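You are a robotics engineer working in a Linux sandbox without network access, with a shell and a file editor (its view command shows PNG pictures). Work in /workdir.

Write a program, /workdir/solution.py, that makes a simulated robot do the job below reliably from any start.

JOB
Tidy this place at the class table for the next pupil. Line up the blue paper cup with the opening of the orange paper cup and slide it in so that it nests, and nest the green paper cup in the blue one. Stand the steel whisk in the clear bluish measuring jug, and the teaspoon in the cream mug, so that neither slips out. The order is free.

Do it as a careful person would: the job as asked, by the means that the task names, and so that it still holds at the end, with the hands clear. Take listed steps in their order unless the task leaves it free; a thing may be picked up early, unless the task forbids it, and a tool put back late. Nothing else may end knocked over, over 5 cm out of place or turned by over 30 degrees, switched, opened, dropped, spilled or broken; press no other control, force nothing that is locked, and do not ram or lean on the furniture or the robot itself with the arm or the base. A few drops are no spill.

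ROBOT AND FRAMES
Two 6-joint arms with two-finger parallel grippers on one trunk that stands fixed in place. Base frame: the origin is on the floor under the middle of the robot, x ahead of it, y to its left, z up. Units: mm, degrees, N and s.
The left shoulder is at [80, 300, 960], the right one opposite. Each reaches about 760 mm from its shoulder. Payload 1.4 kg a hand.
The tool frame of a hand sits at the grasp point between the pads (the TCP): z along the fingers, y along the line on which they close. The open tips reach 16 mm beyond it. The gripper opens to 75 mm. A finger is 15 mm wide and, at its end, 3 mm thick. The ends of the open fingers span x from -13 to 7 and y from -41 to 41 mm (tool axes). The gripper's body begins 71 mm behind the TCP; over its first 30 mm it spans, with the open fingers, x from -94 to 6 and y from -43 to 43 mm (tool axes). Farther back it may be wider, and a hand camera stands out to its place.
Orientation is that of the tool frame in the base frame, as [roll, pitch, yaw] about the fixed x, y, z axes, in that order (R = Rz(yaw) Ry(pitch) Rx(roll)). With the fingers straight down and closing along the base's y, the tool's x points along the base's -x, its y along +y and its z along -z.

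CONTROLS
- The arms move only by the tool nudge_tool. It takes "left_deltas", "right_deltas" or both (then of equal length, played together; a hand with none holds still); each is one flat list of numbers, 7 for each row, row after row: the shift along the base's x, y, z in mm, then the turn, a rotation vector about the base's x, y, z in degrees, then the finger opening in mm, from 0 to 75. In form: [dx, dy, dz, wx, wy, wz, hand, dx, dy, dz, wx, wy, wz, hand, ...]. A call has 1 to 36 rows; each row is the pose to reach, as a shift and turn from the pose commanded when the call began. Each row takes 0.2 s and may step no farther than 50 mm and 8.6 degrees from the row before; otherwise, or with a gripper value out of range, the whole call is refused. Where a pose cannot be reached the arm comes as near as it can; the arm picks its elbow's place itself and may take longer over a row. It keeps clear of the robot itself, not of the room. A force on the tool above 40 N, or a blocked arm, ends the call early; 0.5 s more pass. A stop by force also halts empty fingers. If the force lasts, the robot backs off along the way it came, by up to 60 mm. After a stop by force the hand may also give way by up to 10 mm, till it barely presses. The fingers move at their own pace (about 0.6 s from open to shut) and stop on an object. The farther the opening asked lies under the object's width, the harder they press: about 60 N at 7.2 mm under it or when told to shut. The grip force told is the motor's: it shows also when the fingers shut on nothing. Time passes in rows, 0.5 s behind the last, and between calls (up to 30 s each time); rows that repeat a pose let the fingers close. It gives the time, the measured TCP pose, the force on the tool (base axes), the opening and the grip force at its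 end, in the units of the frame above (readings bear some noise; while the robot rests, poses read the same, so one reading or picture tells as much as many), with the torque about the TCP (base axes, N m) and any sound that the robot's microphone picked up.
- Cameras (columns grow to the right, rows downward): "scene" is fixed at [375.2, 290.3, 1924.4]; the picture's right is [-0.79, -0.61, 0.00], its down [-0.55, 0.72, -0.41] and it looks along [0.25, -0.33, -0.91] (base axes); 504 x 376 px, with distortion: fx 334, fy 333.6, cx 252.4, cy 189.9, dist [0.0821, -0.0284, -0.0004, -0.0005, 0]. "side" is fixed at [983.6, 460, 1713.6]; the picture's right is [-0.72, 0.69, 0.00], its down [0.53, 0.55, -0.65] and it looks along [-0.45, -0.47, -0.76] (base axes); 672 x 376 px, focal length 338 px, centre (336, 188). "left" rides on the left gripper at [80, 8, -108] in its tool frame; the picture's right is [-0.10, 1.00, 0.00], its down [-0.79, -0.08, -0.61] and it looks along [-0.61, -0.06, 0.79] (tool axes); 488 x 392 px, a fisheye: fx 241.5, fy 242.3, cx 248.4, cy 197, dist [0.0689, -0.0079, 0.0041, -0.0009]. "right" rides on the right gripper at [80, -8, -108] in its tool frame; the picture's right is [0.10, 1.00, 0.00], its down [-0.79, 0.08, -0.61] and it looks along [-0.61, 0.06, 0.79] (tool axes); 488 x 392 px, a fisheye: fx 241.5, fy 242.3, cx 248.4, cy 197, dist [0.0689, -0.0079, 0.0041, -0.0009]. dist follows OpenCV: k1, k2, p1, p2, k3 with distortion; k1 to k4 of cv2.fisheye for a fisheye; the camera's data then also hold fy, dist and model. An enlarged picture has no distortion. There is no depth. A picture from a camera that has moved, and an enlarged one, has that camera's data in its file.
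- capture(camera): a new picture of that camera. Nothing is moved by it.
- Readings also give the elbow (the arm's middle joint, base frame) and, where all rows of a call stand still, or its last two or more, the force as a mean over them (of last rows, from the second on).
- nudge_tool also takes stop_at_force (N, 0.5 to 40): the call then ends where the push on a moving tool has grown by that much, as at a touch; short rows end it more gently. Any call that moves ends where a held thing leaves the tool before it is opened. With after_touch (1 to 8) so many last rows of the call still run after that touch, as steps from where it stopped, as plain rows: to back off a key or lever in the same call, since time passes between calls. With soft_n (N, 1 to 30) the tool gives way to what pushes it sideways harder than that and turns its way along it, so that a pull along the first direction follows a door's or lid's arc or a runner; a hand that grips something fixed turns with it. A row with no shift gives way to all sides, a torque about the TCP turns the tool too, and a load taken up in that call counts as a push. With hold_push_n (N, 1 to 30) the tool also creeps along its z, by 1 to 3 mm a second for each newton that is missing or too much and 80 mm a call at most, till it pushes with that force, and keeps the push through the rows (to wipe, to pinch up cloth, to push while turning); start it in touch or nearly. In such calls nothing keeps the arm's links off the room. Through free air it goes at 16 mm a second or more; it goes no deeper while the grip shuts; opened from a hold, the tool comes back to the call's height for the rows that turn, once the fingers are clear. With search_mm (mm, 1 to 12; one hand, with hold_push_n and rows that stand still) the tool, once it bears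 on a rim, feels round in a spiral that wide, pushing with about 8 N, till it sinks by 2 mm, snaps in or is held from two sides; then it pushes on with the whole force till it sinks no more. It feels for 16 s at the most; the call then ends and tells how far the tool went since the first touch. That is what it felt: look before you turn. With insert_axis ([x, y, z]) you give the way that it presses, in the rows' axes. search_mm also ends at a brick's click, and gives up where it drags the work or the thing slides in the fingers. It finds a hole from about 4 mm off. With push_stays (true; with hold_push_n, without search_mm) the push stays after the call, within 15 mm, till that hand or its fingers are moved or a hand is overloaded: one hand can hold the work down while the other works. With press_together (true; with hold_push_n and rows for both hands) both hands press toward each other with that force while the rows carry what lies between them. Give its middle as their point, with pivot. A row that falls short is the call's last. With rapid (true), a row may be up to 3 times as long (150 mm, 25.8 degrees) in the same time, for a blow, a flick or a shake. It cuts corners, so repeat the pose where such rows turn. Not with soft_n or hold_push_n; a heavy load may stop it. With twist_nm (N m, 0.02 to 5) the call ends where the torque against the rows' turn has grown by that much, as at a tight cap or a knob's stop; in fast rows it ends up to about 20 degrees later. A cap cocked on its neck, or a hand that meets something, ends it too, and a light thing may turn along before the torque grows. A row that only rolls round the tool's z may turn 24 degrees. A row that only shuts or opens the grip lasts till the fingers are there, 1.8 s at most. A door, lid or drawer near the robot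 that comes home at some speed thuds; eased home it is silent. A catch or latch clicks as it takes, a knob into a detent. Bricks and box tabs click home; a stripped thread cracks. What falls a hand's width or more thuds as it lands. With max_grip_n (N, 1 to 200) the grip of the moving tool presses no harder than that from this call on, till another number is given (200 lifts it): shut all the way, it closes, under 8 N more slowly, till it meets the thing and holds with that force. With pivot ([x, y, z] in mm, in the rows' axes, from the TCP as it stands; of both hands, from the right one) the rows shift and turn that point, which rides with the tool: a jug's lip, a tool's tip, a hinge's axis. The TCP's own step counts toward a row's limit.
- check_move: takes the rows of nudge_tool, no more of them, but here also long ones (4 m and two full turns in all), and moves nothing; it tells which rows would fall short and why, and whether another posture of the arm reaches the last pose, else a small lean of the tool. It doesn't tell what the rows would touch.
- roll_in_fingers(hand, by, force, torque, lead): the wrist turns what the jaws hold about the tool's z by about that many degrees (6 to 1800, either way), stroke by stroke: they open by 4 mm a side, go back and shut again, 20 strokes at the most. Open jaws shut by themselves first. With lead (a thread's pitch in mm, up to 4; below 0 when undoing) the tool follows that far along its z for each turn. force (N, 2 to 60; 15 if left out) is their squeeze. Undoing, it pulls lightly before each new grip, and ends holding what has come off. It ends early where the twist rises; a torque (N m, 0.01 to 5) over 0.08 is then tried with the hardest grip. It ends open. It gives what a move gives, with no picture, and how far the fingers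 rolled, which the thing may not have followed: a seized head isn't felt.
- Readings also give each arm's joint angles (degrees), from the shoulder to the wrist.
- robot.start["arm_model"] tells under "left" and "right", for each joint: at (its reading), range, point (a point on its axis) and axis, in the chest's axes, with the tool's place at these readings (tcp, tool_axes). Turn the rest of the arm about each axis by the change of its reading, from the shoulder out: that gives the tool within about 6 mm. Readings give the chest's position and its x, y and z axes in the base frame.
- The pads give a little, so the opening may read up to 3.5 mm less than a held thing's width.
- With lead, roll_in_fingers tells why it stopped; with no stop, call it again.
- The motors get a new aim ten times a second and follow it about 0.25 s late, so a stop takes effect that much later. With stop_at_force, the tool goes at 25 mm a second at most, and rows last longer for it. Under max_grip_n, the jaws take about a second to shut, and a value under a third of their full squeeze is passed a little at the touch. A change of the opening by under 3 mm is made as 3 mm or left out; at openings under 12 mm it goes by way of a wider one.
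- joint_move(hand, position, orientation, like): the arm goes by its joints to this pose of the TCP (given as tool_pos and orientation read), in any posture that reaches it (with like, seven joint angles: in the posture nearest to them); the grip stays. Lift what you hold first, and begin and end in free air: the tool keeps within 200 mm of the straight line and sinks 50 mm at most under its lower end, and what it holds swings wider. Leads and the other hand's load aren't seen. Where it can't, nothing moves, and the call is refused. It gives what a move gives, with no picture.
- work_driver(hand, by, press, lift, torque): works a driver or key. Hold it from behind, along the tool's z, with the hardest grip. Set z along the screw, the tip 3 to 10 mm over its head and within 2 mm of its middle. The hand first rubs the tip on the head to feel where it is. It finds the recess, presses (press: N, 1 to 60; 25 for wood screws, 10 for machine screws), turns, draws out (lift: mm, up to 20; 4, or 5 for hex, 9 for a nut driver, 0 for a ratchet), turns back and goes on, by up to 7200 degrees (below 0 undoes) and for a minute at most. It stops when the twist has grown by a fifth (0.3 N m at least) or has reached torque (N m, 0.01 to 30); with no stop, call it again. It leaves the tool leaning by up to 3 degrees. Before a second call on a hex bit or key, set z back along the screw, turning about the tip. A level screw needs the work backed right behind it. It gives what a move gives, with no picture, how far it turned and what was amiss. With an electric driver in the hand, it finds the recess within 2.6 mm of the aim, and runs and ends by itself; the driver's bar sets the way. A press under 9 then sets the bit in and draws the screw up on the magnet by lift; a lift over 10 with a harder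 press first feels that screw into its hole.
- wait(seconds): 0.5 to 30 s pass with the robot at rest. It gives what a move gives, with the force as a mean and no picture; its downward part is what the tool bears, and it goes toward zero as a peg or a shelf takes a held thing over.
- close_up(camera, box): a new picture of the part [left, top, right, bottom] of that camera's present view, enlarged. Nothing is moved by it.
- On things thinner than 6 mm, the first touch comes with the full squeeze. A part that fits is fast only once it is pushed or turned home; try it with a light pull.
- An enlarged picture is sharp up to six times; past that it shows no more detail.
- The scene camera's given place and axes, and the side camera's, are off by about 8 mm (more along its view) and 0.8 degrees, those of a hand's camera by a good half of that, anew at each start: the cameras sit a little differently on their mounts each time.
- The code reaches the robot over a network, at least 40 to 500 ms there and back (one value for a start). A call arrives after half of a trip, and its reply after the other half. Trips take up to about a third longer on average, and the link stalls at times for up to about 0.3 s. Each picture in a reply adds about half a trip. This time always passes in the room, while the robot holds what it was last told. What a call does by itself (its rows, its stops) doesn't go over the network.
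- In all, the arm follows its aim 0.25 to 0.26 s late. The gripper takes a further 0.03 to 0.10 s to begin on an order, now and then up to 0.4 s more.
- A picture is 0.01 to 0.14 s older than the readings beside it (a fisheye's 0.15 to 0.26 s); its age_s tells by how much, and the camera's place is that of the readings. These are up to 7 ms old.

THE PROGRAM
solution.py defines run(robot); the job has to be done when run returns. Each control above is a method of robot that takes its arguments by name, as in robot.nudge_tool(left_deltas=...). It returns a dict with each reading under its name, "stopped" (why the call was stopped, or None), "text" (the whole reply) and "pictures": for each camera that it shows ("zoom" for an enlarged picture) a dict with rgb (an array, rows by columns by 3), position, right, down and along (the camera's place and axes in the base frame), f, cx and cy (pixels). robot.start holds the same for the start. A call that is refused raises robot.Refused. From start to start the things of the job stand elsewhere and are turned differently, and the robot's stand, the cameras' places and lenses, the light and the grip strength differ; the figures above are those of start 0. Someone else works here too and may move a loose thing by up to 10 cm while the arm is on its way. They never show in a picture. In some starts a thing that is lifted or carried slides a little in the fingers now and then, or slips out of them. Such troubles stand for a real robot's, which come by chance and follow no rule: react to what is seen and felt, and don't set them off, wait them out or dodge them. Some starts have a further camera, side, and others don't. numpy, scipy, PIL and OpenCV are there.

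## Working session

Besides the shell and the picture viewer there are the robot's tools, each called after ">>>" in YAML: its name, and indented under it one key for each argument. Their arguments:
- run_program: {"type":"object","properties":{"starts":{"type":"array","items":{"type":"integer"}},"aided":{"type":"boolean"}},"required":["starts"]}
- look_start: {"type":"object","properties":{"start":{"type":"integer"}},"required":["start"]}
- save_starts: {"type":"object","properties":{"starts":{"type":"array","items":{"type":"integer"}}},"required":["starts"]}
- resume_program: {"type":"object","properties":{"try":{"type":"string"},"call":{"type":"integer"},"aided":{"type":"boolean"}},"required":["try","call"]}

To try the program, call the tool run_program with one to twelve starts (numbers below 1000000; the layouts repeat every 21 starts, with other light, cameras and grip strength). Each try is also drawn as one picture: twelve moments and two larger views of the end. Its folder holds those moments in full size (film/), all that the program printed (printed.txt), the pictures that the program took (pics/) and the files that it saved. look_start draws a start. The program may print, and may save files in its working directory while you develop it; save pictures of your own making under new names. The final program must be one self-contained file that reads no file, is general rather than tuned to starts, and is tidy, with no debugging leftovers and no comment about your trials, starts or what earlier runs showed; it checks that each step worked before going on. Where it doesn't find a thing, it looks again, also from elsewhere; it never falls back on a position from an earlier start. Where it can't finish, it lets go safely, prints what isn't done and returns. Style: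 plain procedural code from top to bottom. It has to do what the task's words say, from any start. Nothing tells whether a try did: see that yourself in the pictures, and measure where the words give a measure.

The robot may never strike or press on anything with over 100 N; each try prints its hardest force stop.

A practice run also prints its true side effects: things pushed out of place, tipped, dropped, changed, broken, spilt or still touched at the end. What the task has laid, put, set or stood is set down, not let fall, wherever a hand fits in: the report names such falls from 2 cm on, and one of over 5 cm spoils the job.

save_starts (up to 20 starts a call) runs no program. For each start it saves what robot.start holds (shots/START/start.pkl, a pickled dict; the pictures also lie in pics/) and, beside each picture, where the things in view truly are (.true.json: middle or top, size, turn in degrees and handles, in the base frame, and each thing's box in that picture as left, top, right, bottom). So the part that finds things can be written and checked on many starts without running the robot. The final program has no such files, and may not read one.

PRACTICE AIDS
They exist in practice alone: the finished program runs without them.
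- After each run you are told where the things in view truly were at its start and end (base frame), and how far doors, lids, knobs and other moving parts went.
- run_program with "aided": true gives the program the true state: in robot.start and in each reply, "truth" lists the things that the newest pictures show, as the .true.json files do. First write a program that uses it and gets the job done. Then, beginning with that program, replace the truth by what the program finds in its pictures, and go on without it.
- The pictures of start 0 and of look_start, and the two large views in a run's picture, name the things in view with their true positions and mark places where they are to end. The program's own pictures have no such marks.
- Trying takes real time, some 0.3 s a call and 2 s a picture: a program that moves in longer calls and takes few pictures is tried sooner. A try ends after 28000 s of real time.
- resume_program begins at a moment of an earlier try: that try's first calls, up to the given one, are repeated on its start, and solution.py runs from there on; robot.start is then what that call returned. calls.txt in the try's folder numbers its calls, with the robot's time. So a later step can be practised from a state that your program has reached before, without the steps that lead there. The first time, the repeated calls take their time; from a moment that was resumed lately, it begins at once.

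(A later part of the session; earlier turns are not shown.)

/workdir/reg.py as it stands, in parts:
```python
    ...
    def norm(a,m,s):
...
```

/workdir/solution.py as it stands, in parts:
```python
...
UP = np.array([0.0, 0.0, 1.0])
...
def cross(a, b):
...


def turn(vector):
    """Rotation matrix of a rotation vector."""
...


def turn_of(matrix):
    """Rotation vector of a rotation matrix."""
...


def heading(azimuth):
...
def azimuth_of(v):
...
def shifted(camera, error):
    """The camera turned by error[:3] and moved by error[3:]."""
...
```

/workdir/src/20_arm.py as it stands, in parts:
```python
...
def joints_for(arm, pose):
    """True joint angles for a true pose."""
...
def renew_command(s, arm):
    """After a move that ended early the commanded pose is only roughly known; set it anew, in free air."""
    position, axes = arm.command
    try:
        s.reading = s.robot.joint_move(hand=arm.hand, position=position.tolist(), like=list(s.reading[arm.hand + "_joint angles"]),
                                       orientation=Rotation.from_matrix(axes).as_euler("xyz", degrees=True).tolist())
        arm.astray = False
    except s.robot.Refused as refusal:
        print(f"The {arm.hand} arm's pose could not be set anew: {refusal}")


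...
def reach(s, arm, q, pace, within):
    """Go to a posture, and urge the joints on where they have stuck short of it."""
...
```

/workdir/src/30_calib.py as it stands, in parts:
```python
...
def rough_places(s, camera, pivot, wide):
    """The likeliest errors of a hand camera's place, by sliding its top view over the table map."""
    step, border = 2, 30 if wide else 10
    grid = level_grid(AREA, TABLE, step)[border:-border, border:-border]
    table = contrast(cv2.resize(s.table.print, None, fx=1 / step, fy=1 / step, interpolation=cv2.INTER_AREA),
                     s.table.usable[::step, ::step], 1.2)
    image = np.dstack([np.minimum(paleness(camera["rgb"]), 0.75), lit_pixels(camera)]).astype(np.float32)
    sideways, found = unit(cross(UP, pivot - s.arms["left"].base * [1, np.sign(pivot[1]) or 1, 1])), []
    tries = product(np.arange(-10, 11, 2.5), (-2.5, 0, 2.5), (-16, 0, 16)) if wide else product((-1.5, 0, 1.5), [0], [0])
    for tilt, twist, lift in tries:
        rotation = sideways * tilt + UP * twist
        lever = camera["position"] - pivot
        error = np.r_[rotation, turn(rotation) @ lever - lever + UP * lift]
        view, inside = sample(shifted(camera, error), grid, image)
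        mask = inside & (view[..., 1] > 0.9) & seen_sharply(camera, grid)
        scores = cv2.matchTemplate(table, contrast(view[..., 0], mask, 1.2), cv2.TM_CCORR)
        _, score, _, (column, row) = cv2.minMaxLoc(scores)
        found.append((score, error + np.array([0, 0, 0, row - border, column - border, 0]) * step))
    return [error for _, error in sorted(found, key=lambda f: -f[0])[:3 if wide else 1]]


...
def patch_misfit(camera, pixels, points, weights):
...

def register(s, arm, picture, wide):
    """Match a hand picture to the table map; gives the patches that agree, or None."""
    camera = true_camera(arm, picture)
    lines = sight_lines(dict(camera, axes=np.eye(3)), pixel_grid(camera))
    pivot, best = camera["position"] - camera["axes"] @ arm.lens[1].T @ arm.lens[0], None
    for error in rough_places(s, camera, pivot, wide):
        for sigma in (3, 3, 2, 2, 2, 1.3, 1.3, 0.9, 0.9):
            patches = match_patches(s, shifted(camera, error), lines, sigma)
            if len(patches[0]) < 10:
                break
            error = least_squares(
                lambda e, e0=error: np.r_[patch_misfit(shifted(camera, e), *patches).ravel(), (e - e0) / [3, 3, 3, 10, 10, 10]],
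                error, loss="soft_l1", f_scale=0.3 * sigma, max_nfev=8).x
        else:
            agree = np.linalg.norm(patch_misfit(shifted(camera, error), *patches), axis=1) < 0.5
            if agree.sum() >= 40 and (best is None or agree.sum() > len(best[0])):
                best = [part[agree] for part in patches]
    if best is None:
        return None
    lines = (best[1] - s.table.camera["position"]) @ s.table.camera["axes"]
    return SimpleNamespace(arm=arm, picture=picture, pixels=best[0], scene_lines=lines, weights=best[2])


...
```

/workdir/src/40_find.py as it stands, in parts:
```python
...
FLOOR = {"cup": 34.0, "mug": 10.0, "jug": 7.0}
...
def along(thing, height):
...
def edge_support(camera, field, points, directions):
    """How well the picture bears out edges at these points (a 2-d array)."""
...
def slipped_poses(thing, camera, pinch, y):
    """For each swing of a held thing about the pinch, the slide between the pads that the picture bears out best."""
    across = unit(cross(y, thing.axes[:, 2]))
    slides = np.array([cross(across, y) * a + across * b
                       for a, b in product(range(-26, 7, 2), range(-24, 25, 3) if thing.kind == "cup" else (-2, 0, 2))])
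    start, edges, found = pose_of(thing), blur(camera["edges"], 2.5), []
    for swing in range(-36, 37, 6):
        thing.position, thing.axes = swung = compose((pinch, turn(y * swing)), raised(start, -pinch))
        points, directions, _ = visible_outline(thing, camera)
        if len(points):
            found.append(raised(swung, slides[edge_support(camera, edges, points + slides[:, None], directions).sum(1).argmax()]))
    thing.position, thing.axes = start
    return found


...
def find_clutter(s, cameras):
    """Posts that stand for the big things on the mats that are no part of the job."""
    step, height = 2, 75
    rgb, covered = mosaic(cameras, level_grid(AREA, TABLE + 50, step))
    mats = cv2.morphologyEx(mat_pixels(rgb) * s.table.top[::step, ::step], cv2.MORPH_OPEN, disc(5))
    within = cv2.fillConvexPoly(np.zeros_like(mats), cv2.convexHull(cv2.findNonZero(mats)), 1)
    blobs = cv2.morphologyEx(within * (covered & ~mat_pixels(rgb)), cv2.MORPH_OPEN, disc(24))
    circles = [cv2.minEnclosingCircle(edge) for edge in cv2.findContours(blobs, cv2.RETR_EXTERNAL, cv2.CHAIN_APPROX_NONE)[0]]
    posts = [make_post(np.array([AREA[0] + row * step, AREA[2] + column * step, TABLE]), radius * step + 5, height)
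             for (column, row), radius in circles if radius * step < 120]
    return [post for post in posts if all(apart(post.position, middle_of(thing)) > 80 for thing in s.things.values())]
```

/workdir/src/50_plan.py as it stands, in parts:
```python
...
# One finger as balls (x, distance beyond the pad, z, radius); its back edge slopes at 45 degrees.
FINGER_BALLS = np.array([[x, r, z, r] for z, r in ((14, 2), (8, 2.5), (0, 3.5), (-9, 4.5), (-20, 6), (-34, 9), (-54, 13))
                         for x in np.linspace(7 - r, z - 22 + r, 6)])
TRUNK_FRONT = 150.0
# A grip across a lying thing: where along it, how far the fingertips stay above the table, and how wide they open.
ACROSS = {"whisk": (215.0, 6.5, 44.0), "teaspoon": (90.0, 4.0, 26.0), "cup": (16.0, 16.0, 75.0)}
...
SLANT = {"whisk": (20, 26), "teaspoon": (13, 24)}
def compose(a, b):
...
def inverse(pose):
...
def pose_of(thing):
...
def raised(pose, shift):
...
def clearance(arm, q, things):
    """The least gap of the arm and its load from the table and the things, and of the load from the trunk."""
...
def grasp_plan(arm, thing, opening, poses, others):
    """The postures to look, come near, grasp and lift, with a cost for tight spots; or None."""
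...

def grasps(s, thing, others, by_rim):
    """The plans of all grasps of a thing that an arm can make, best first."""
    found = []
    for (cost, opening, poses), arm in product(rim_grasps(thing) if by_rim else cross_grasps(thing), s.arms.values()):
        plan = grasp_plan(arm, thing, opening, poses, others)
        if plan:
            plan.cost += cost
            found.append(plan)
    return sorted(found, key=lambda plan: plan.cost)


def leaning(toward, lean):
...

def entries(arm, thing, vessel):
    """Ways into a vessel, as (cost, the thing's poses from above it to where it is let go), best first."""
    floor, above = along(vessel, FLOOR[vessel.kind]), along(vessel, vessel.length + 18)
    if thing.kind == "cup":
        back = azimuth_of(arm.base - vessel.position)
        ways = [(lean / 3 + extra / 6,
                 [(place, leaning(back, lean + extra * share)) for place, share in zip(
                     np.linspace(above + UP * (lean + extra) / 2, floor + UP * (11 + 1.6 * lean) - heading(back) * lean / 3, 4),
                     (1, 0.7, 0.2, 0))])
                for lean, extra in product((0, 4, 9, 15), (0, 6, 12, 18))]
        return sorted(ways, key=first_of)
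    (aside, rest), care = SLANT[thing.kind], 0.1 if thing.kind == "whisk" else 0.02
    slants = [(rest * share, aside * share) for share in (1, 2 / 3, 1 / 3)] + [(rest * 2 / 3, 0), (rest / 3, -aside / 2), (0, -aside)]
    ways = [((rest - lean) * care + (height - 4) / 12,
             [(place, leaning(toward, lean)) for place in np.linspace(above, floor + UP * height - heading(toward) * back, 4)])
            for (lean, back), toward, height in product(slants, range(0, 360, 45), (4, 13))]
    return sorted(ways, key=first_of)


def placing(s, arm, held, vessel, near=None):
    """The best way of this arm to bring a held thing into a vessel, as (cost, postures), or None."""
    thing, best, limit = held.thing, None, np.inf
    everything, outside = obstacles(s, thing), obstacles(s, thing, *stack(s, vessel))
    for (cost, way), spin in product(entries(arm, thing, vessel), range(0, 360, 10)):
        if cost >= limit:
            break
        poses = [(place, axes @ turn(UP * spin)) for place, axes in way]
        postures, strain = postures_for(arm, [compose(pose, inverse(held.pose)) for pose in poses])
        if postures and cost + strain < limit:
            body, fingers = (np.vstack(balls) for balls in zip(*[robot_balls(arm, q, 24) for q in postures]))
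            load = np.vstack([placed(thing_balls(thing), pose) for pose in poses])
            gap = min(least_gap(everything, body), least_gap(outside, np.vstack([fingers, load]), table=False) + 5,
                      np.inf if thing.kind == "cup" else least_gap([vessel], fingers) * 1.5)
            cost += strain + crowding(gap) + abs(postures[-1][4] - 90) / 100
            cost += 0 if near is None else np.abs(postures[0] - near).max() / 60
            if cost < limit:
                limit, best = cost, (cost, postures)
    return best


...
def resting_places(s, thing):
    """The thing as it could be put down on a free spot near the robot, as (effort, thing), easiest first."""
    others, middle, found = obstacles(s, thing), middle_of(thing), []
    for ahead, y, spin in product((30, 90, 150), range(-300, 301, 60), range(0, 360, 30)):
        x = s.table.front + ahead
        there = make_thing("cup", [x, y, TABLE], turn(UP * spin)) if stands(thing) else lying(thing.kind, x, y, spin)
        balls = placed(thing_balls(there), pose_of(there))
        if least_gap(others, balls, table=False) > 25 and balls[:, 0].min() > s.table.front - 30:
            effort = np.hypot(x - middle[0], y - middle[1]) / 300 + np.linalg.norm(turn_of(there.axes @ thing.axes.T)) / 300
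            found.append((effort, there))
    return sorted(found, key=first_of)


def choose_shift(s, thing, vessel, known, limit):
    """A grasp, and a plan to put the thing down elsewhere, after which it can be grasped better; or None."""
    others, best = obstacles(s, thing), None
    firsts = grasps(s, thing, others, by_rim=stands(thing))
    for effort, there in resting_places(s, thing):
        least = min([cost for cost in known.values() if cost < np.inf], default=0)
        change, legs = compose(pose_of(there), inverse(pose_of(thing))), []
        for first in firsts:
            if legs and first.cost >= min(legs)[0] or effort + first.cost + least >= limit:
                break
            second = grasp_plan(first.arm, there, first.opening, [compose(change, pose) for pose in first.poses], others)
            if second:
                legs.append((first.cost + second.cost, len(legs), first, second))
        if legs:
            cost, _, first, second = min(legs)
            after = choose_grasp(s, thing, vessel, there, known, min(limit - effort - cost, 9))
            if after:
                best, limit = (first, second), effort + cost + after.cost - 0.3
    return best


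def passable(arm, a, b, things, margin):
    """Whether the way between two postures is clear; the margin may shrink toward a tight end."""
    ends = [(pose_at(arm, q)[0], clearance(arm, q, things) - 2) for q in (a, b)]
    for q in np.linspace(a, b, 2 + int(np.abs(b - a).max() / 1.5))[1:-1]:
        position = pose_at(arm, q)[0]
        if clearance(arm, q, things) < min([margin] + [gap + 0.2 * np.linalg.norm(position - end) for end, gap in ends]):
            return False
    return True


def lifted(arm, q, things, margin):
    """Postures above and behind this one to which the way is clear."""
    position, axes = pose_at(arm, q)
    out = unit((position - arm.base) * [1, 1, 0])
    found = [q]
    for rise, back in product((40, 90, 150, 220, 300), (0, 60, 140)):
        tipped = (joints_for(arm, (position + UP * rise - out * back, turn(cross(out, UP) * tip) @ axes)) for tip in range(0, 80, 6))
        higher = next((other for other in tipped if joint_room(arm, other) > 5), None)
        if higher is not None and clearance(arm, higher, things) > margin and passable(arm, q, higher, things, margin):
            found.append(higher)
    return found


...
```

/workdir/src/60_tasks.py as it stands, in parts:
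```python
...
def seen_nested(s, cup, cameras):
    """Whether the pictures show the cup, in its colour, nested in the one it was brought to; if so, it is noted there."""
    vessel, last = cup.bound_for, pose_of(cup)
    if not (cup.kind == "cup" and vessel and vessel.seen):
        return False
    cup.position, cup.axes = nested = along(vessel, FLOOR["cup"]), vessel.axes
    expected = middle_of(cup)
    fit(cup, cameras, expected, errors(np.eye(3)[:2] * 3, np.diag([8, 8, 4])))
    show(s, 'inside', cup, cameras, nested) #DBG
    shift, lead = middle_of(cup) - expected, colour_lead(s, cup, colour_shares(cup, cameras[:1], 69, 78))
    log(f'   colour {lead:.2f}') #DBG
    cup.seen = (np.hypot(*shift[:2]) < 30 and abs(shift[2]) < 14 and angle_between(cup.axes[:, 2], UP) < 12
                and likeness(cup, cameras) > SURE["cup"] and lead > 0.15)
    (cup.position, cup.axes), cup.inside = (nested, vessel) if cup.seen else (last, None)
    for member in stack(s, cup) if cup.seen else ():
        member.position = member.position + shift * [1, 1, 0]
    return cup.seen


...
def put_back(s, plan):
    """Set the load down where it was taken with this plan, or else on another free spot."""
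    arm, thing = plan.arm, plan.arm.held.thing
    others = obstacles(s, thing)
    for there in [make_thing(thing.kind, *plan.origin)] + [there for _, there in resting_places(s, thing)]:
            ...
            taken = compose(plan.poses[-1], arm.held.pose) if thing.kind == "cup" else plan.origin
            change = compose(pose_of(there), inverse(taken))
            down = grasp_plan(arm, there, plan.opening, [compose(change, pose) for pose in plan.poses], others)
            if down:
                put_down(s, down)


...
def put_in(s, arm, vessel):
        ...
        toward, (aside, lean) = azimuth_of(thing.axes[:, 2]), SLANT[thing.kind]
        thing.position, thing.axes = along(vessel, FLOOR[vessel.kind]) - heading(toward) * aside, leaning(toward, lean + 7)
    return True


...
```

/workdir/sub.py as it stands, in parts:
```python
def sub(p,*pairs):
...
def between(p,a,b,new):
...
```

```bash
cd /workdir; python - <<'E'
from sub import *
sub('src/20_arm.py',('''    position, axes = arm.command
    try:
        s.reading = s.robot.joint_move(hand=arm.hand, position=position.tolist(), like=list(s.reading[arm.hand + "_joint angles"]),
                                       orientation=Rotation.from_matrix(axes).as_euler("xyz", degrees=True).tolist())
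''','''    position, angles = arm.command[0], Rotation.from_matrix(arm.command[1]).as_euler("xyz", degrees=True)
    try:
        s.reading = s.robot.joint_move(hand=arm.hand, position=position.tolist(), orientation=angles.tolist(),
                                       like=list(s.reading[arm.hand + "_joint angles"]))
'''))
sub('src/30_calib.py',('''    tries = product(np.arange(-10, 11, 2.5), (-2.5, 0, 2.5), (-16, 0, 16)) if wide else product((-1.5, 0, 1.5), [0], [0])
    for tilt, twist, lift in tries:
''','''    ranges = (np.arange(-10, 11, 2.5), (-2.5, 0, 2.5), (-16, 0, 16)) if wide else ((-1.5, 0, 1.5), [0], [0])
    for tilt, twist, lift in product(*ranges):
'''),
('''            error = least_squares(
                lambda e, e0=error: np.r_[patch_misfit(shifted(camera, e), *patches).ravel(), (e - e0) / [3, 3, 3, 10, 10, 10]],
                error, loss="soft_l1", f_scale=0.3 * sigma, max_nfev=8).x
''','''            error = better_error(camera, error, patches, sigma)
'''),
('''def register(''','''def better_error(camera, error, patches, sigma):
    """The error of the camera's place, near the given one, that suits these patches best."""
    def misfit(guess):
        return np.r_[patch_misfit(shifted(camera, guess), *patches).ravel(), (guess - error) / [3, 3, 3, 10, 10, 10]]

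    return least_squares(misfit, error, loss="soft_l1", f_scale=0.3 * sigma, max_nfev=8).x


def register('''))
sub('src/40_find.py',('''            found.append(raised(swung, slides[edge_support(camera, edges, points + slides[:, None], directions).sum(1).argmax()]))
''','''            scores = edge_support(camera, edges, points + slides[:, None], directions).sum(1)
            found.append(raised(swung, slides[scores.argmax()]))
'''),
('''    circles = [cv2.minEnclosingCircle(edge) for edge in cv2.findContours(blobs, cv2.RETR_EXTERNAL, cv2.CHAIN_APPROX_NONE)[0]]
''','''    circles = map(cv2.minEnclosingCircle, cv2.findContours(blobs, cv2.RETR_EXTERNAL, cv2.CHAIN_APPROX_NONE)[0])
'''))
sub('src/50_plan.py',('''FINGER_BALLS = np.array([[x, r, z, r] for z, r in ((14, 2), (8, 2.5), (0, 3.5), (-9, 4.5), (-20, 6), (-34, 9), (-54, 13))
                         for x in np.linspace(7 - r, z - 22 + r, 6)])
''','''FINGER_BALLS = np.array(
    [[x, r, z, r] for z, r in ((14, 2), (8, 2.5), (0, 3.5), (-9, 4.5), (-20, 6), (-34, 9), (-54, 13))
     for x in np.linspace(7 - r, z - 22 + r, 6)])
'''),
('''            effort = np.hypot(x - middle[0], y - middle[1]) / 300 + np.linalg.norm(turn_of(there.axes @ thing.axes.T)) / 300
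            found.append((effort, there))
''','''            effort = np.hypot(x - middle[0], y - middle[1]) + np.linalg.norm(turn_of(there.axes @ thing.axes.T))
            found.append((effort / 300, there))
'''),
('''            second = grasp_plan(first.arm, there, first.opening, [compose(change, pose) for pose in first.poses], others)
''','''            second = moved_plan(first, there, change, others)
'''),
('''def grasps(s,''','''def moved_plan(plan, there, change, others):
    """The same grasp for the thing after this change of its pose has brought it there; or None."""
    return grasp_plan(plan.arm, there, plan.opening, [compose(change, pose) for pose in plan.poses], others)


def grasps(s,'''),
('''        if clearance(arm, q, things) < min([margin] + [gap + 0.2 * np.linalg.norm(position - end) for end, gap in ends]):
''','''        near_ends = min(gap + 0.2 * np.linalg.norm(position - end) for end, gap in ends)
        if clearance(arm, q, things) < min(margin, near_ends):
'''),
('''        tipped = (joints_for(arm, (position + UP * rise - out * back, turn(cross(out, UP) * tip) @ axes)) for tip in range(0, 80, 6))
''','''        place = position + UP * rise - out * back
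        tipped = (joints_for(arm, (place, turn(cross(out, UP) * tip) @ axes)) for tip in range(0, 80, 6))
'''),
('entries(arm, thing, vessel), range','sorted(entries(arm, thing, vessel), key=first_of), range'))
between('src/50_plan.py','def entries(','def placing(','''def cup_entries(arm, vessel):
    """Ways of a cup into another, as (cost, its poses from above to where it is let go); leaning back adds reach."""
    back = azimuth_of(arm.base - vessel.position)
    for lean, extra in product((0, 4, 9, 15), (0, 6, 12, 18)):
        above = along(vessel, vessel.length + 18) + UP * (lean + extra) / 2
        inside = along(vessel, FLOOR["cup"]) + UP * (11 + 1.6 * lean) - heading(back) * lean / 3
        axes = [leaning(back, lean + extra * share) for share in (1, 0.7, 0.2, 0)]
        yield lean / 3 + extra / 6, list(zip(np.linspace(above, inside, 4), axes))


def utensil_entries(thing, vessel):
    """Ways of a utensil into a vessel, head first, given like those of cup_entries."""
    (aside, rest), care = SLANT[thing.kind], 0.1 if thing.kind == "whisk" else 0.02
    slants = [(rest * share, aside * share) for share in (1, 2 / 3, 1 / 3)]
    slants += [(rest * 2 / 3, 0), (rest / 3, -aside / 2), (0, -aside)]
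    above, floor = along(vessel, vessel.length + 18), along(vessel, FLOOR[vessel.kind])
    for (lean, back), toward, height in product(slants, range(0, 360, 45), (4, 13)):
        places = np.linspace(above, floor + UP * height - heading(toward) * back, 4)
        yield (rest - lean) * care + (height - 4) / 12, [(place, leaning(toward, lean)) for place in places]


''')
sub('src/50_plan.py',('''    for (cost, way), spin in product(sorted(entries(arm, thing, vessel), key=first_of), range(0, 360, 10)):
''','''    ways = cup_entries(arm, vessel) if thing.kind == "cup" else utensil_entries(thing, vessel)
    for (cost, way), spin in product(sorted(ways, key=first_of), range(0, 360, 10)):
'''))
sub('src/60_tasks.py',('''"""Whether the pictures show the cup, in its colour, nested in the one it was brought to; if so, it is noted there."""''','''"""Whether the pictures show the cup, in its colour, nested in the one it was brought to; if so, note it there."""'''),
('''        thing.position, thing.axes = along(vessel, FLOOR[vessel.kind]) - heading(toward) * aside, leaning(toward, lean + 7)
''','''        thing.position = along(vessel, FLOOR[vessel.kind]) - heading(toward) * aside
        thing.axes = leaning(toward, lean + 7)
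'''),
('''            change = compose(pose_of(there), inverse(taken))
            down = grasp_plan(arm, there, plan.opening, [compose(change, pose) for pose in plan.poses], others)
''','''            down = moved_plan(plan, there, compose(pose_of(there), inverse(taken)), others)
'''))
E
./final.sh; python lint.py; export OMP_NUM_THREADS=1; ./mk.sh src/90_run.py; cp solution.py v/dev.py; (python replay.py 024_start23 /workdir/v/dev.py; cp v/replay/log.txt v/log23.txt; diff <(grep -v '~' v/log23.txt | cut -c1-60) <(grep -v '~' runs/024_start23/log.txt | cut -c1-60) | head -30)
```

```text
lines 1738 longest 120 over120 0
unused top []
look_at_load unused [] undefined ['play'] shadows []
Done: the cups are nested, the teaspoon stands in the mug and the whisk in the jug.
0a1,77
> kept state2.pkl after call 51
> SURVEY c62 unseen [] clutter []
> PLAN cup 2.1 left None
>  [1] c66 located cup mv [-0.2 -0.1  0. ] 0.0d L1.37 [1.5 1.4
>    c68 t119 err [-0.5  0.1 -0.5] 0.3 F [ 0.7  0.  -2.1] w 40
>  [2] c71 located cup mv [0.  0.4 0. ] 0.0d L1.38 [1.4 1.4 1.
>    c72 t123 err [-0.2  0.8 -2.8] 0.4 F [ 0.   0.  -0.1] w 40
>    c73 t126 err [ 0.3 -0.2 -3.2] 0.2 F [ 0.9 -0.9  1.3] w 8.
>  [3] c77 held cup mv [ 2.4 -3.4 -0. ] 1.8d L1.33 [1.2 1.4 1.
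>  [4] c82 held cup mv [ 6.1 -3.5  0.6] 5.1d L1.22 [1.3 1.1 1.
>   BACKED OFF
>  [5] c87 located cup mv [ 0.  -0.2  0. ] 0.0d L1.21 [1.  0.7
>    way 2.4
>    c90 t151 err [-0.3  0.9 -2.1] 0.3 F [ 3.6 -1.4  3.2] w 7.
>  [6] c93 held cup mv [-0.2  0.6  0. ] 0.6d L1.28 [1.1 1.  1.
>  [7] c93 located cup mv [-0.5  0.5  0. ] 0.0d L1.24 [1.4 1.4
>    lowered [ 0.7  0.5 48.7]
>  [8] c99 inside cup mv [ 1.  -0.1  1.2] 0.8d L1.11 [1.2 0.8 
>    colour 0.66
> ROUND ('blue cup', 'orange cup') 11 c 101
> SURVEY c112 unseen [] clutter []
> PLAN teaspoon 3.5 left None
>  [9] c117 located teaspoon mv [-0.5  0.1 -0. ] 0.7d L0.99 [0
>    c118 t199 err [-0.3 -0.4 -0.2] 0.1 F [-0.7 -0.1  1.5] w 2
>  [10] c121 located teaspoon mv [ 0.4  0.  -0. ] 0.1d L1.06 [
>    c122 t203 err [ 1.2  1.  -0.4] 0.2 F [0.  0.  0.3] w 27.2
>    c123 t205 err [ 1.   0.5 -1. ] 0.2 F [-1.2  0.9  1. ] w 6
>  [11] c127 held teaspoon mv [ 1.1 -1.1  1. ] 1.7d L1.10 [1. 
>  [12] c134 held teaspoon mv [-1.1 -0.1 -0.8] 1.3d L1.02 [0.6cp: cannot stat 'v/replay/log.txt': No such file or directory
grep: v/log23.txt: No such file or directory
```

```bash
cd /workdir; ls; cat final.sh; cat mk.sh; wc -l src/*.py solution.py
```

```text
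addtool.py
addtool2.py
cal_005_start2.pkl
cal_005_start7.pkl
cmd.py
creep.py
cuptl.py
dev.py
dist.py
ecol.py
efind.py
efirst.py
ehandle.py
eheld.py
elooks.py
enest.py
enest2.py
esurvey.py
etable.py
final.sh
fit.py
fit2.py
gauge.pkl
lag.py
lc.py
lg.sh
lint.py
log.txt
meas.py
mk.sh
mkfirst.py
mklooks.py
mont.py
moves.py
pics
pool.py
r2.py
r2b.py
reg.py
reg_005_start2.pkl
reg_005_start7.pkl
replay.py
runs
samples.py
score.py
score_show.py
short.py
shots
solution.py
src
src_bak1
src_bak2
src_bak3
src_bak4
src_bak5
start0
stateat.py
sub.py
sview.py
t.py
t40.py
t41.py
t42.py
tdiff.py
tfall.py
tin2.py
tin3.py
tin4.py
tinside.py
tland.py
tlie.py
tlie2.py
tools_list.py
tplan.py
track.py
truecam.py
truepose.py
tsearch.py
tshape.py
v
vfirst.py
vhandle.py
walk.py
walk2.py
walk3.py
#!/bin/bash
cd /workdir; cat src/[1-9]0_*.py | grep -v '#DBG$' > solution.py
#!/bin/bash
# mk.sh expfile : dev build
cd /workdir; cat src/[1-8]0_*.py $1 src/devwrap.py > solution.py
   171 src/10_geom.py
   202 src/20_arm.py
   254 src/30_calib.py
   375 src/40_find.py
   310 src/50_plan.py
   392 src/60_tasks.py
    56 src/90_run.py
    39 src/base0.py
    52 src/cam0.py
    75 src/devwrap.py
    26 src/exp1.py
    57 src/exp10.py
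    59 src/exp11.py
    29 src/exp2.py
    10 src/exp3.py
    12 src/exp4.py
     9 src/exp5.py
    17 src/exp6.py
    22 src/exp7.py
    21 src/exp8.py
    67 src/exp9.py
    51 src/kin0.py
  1835 solution.py
  4141 total
```

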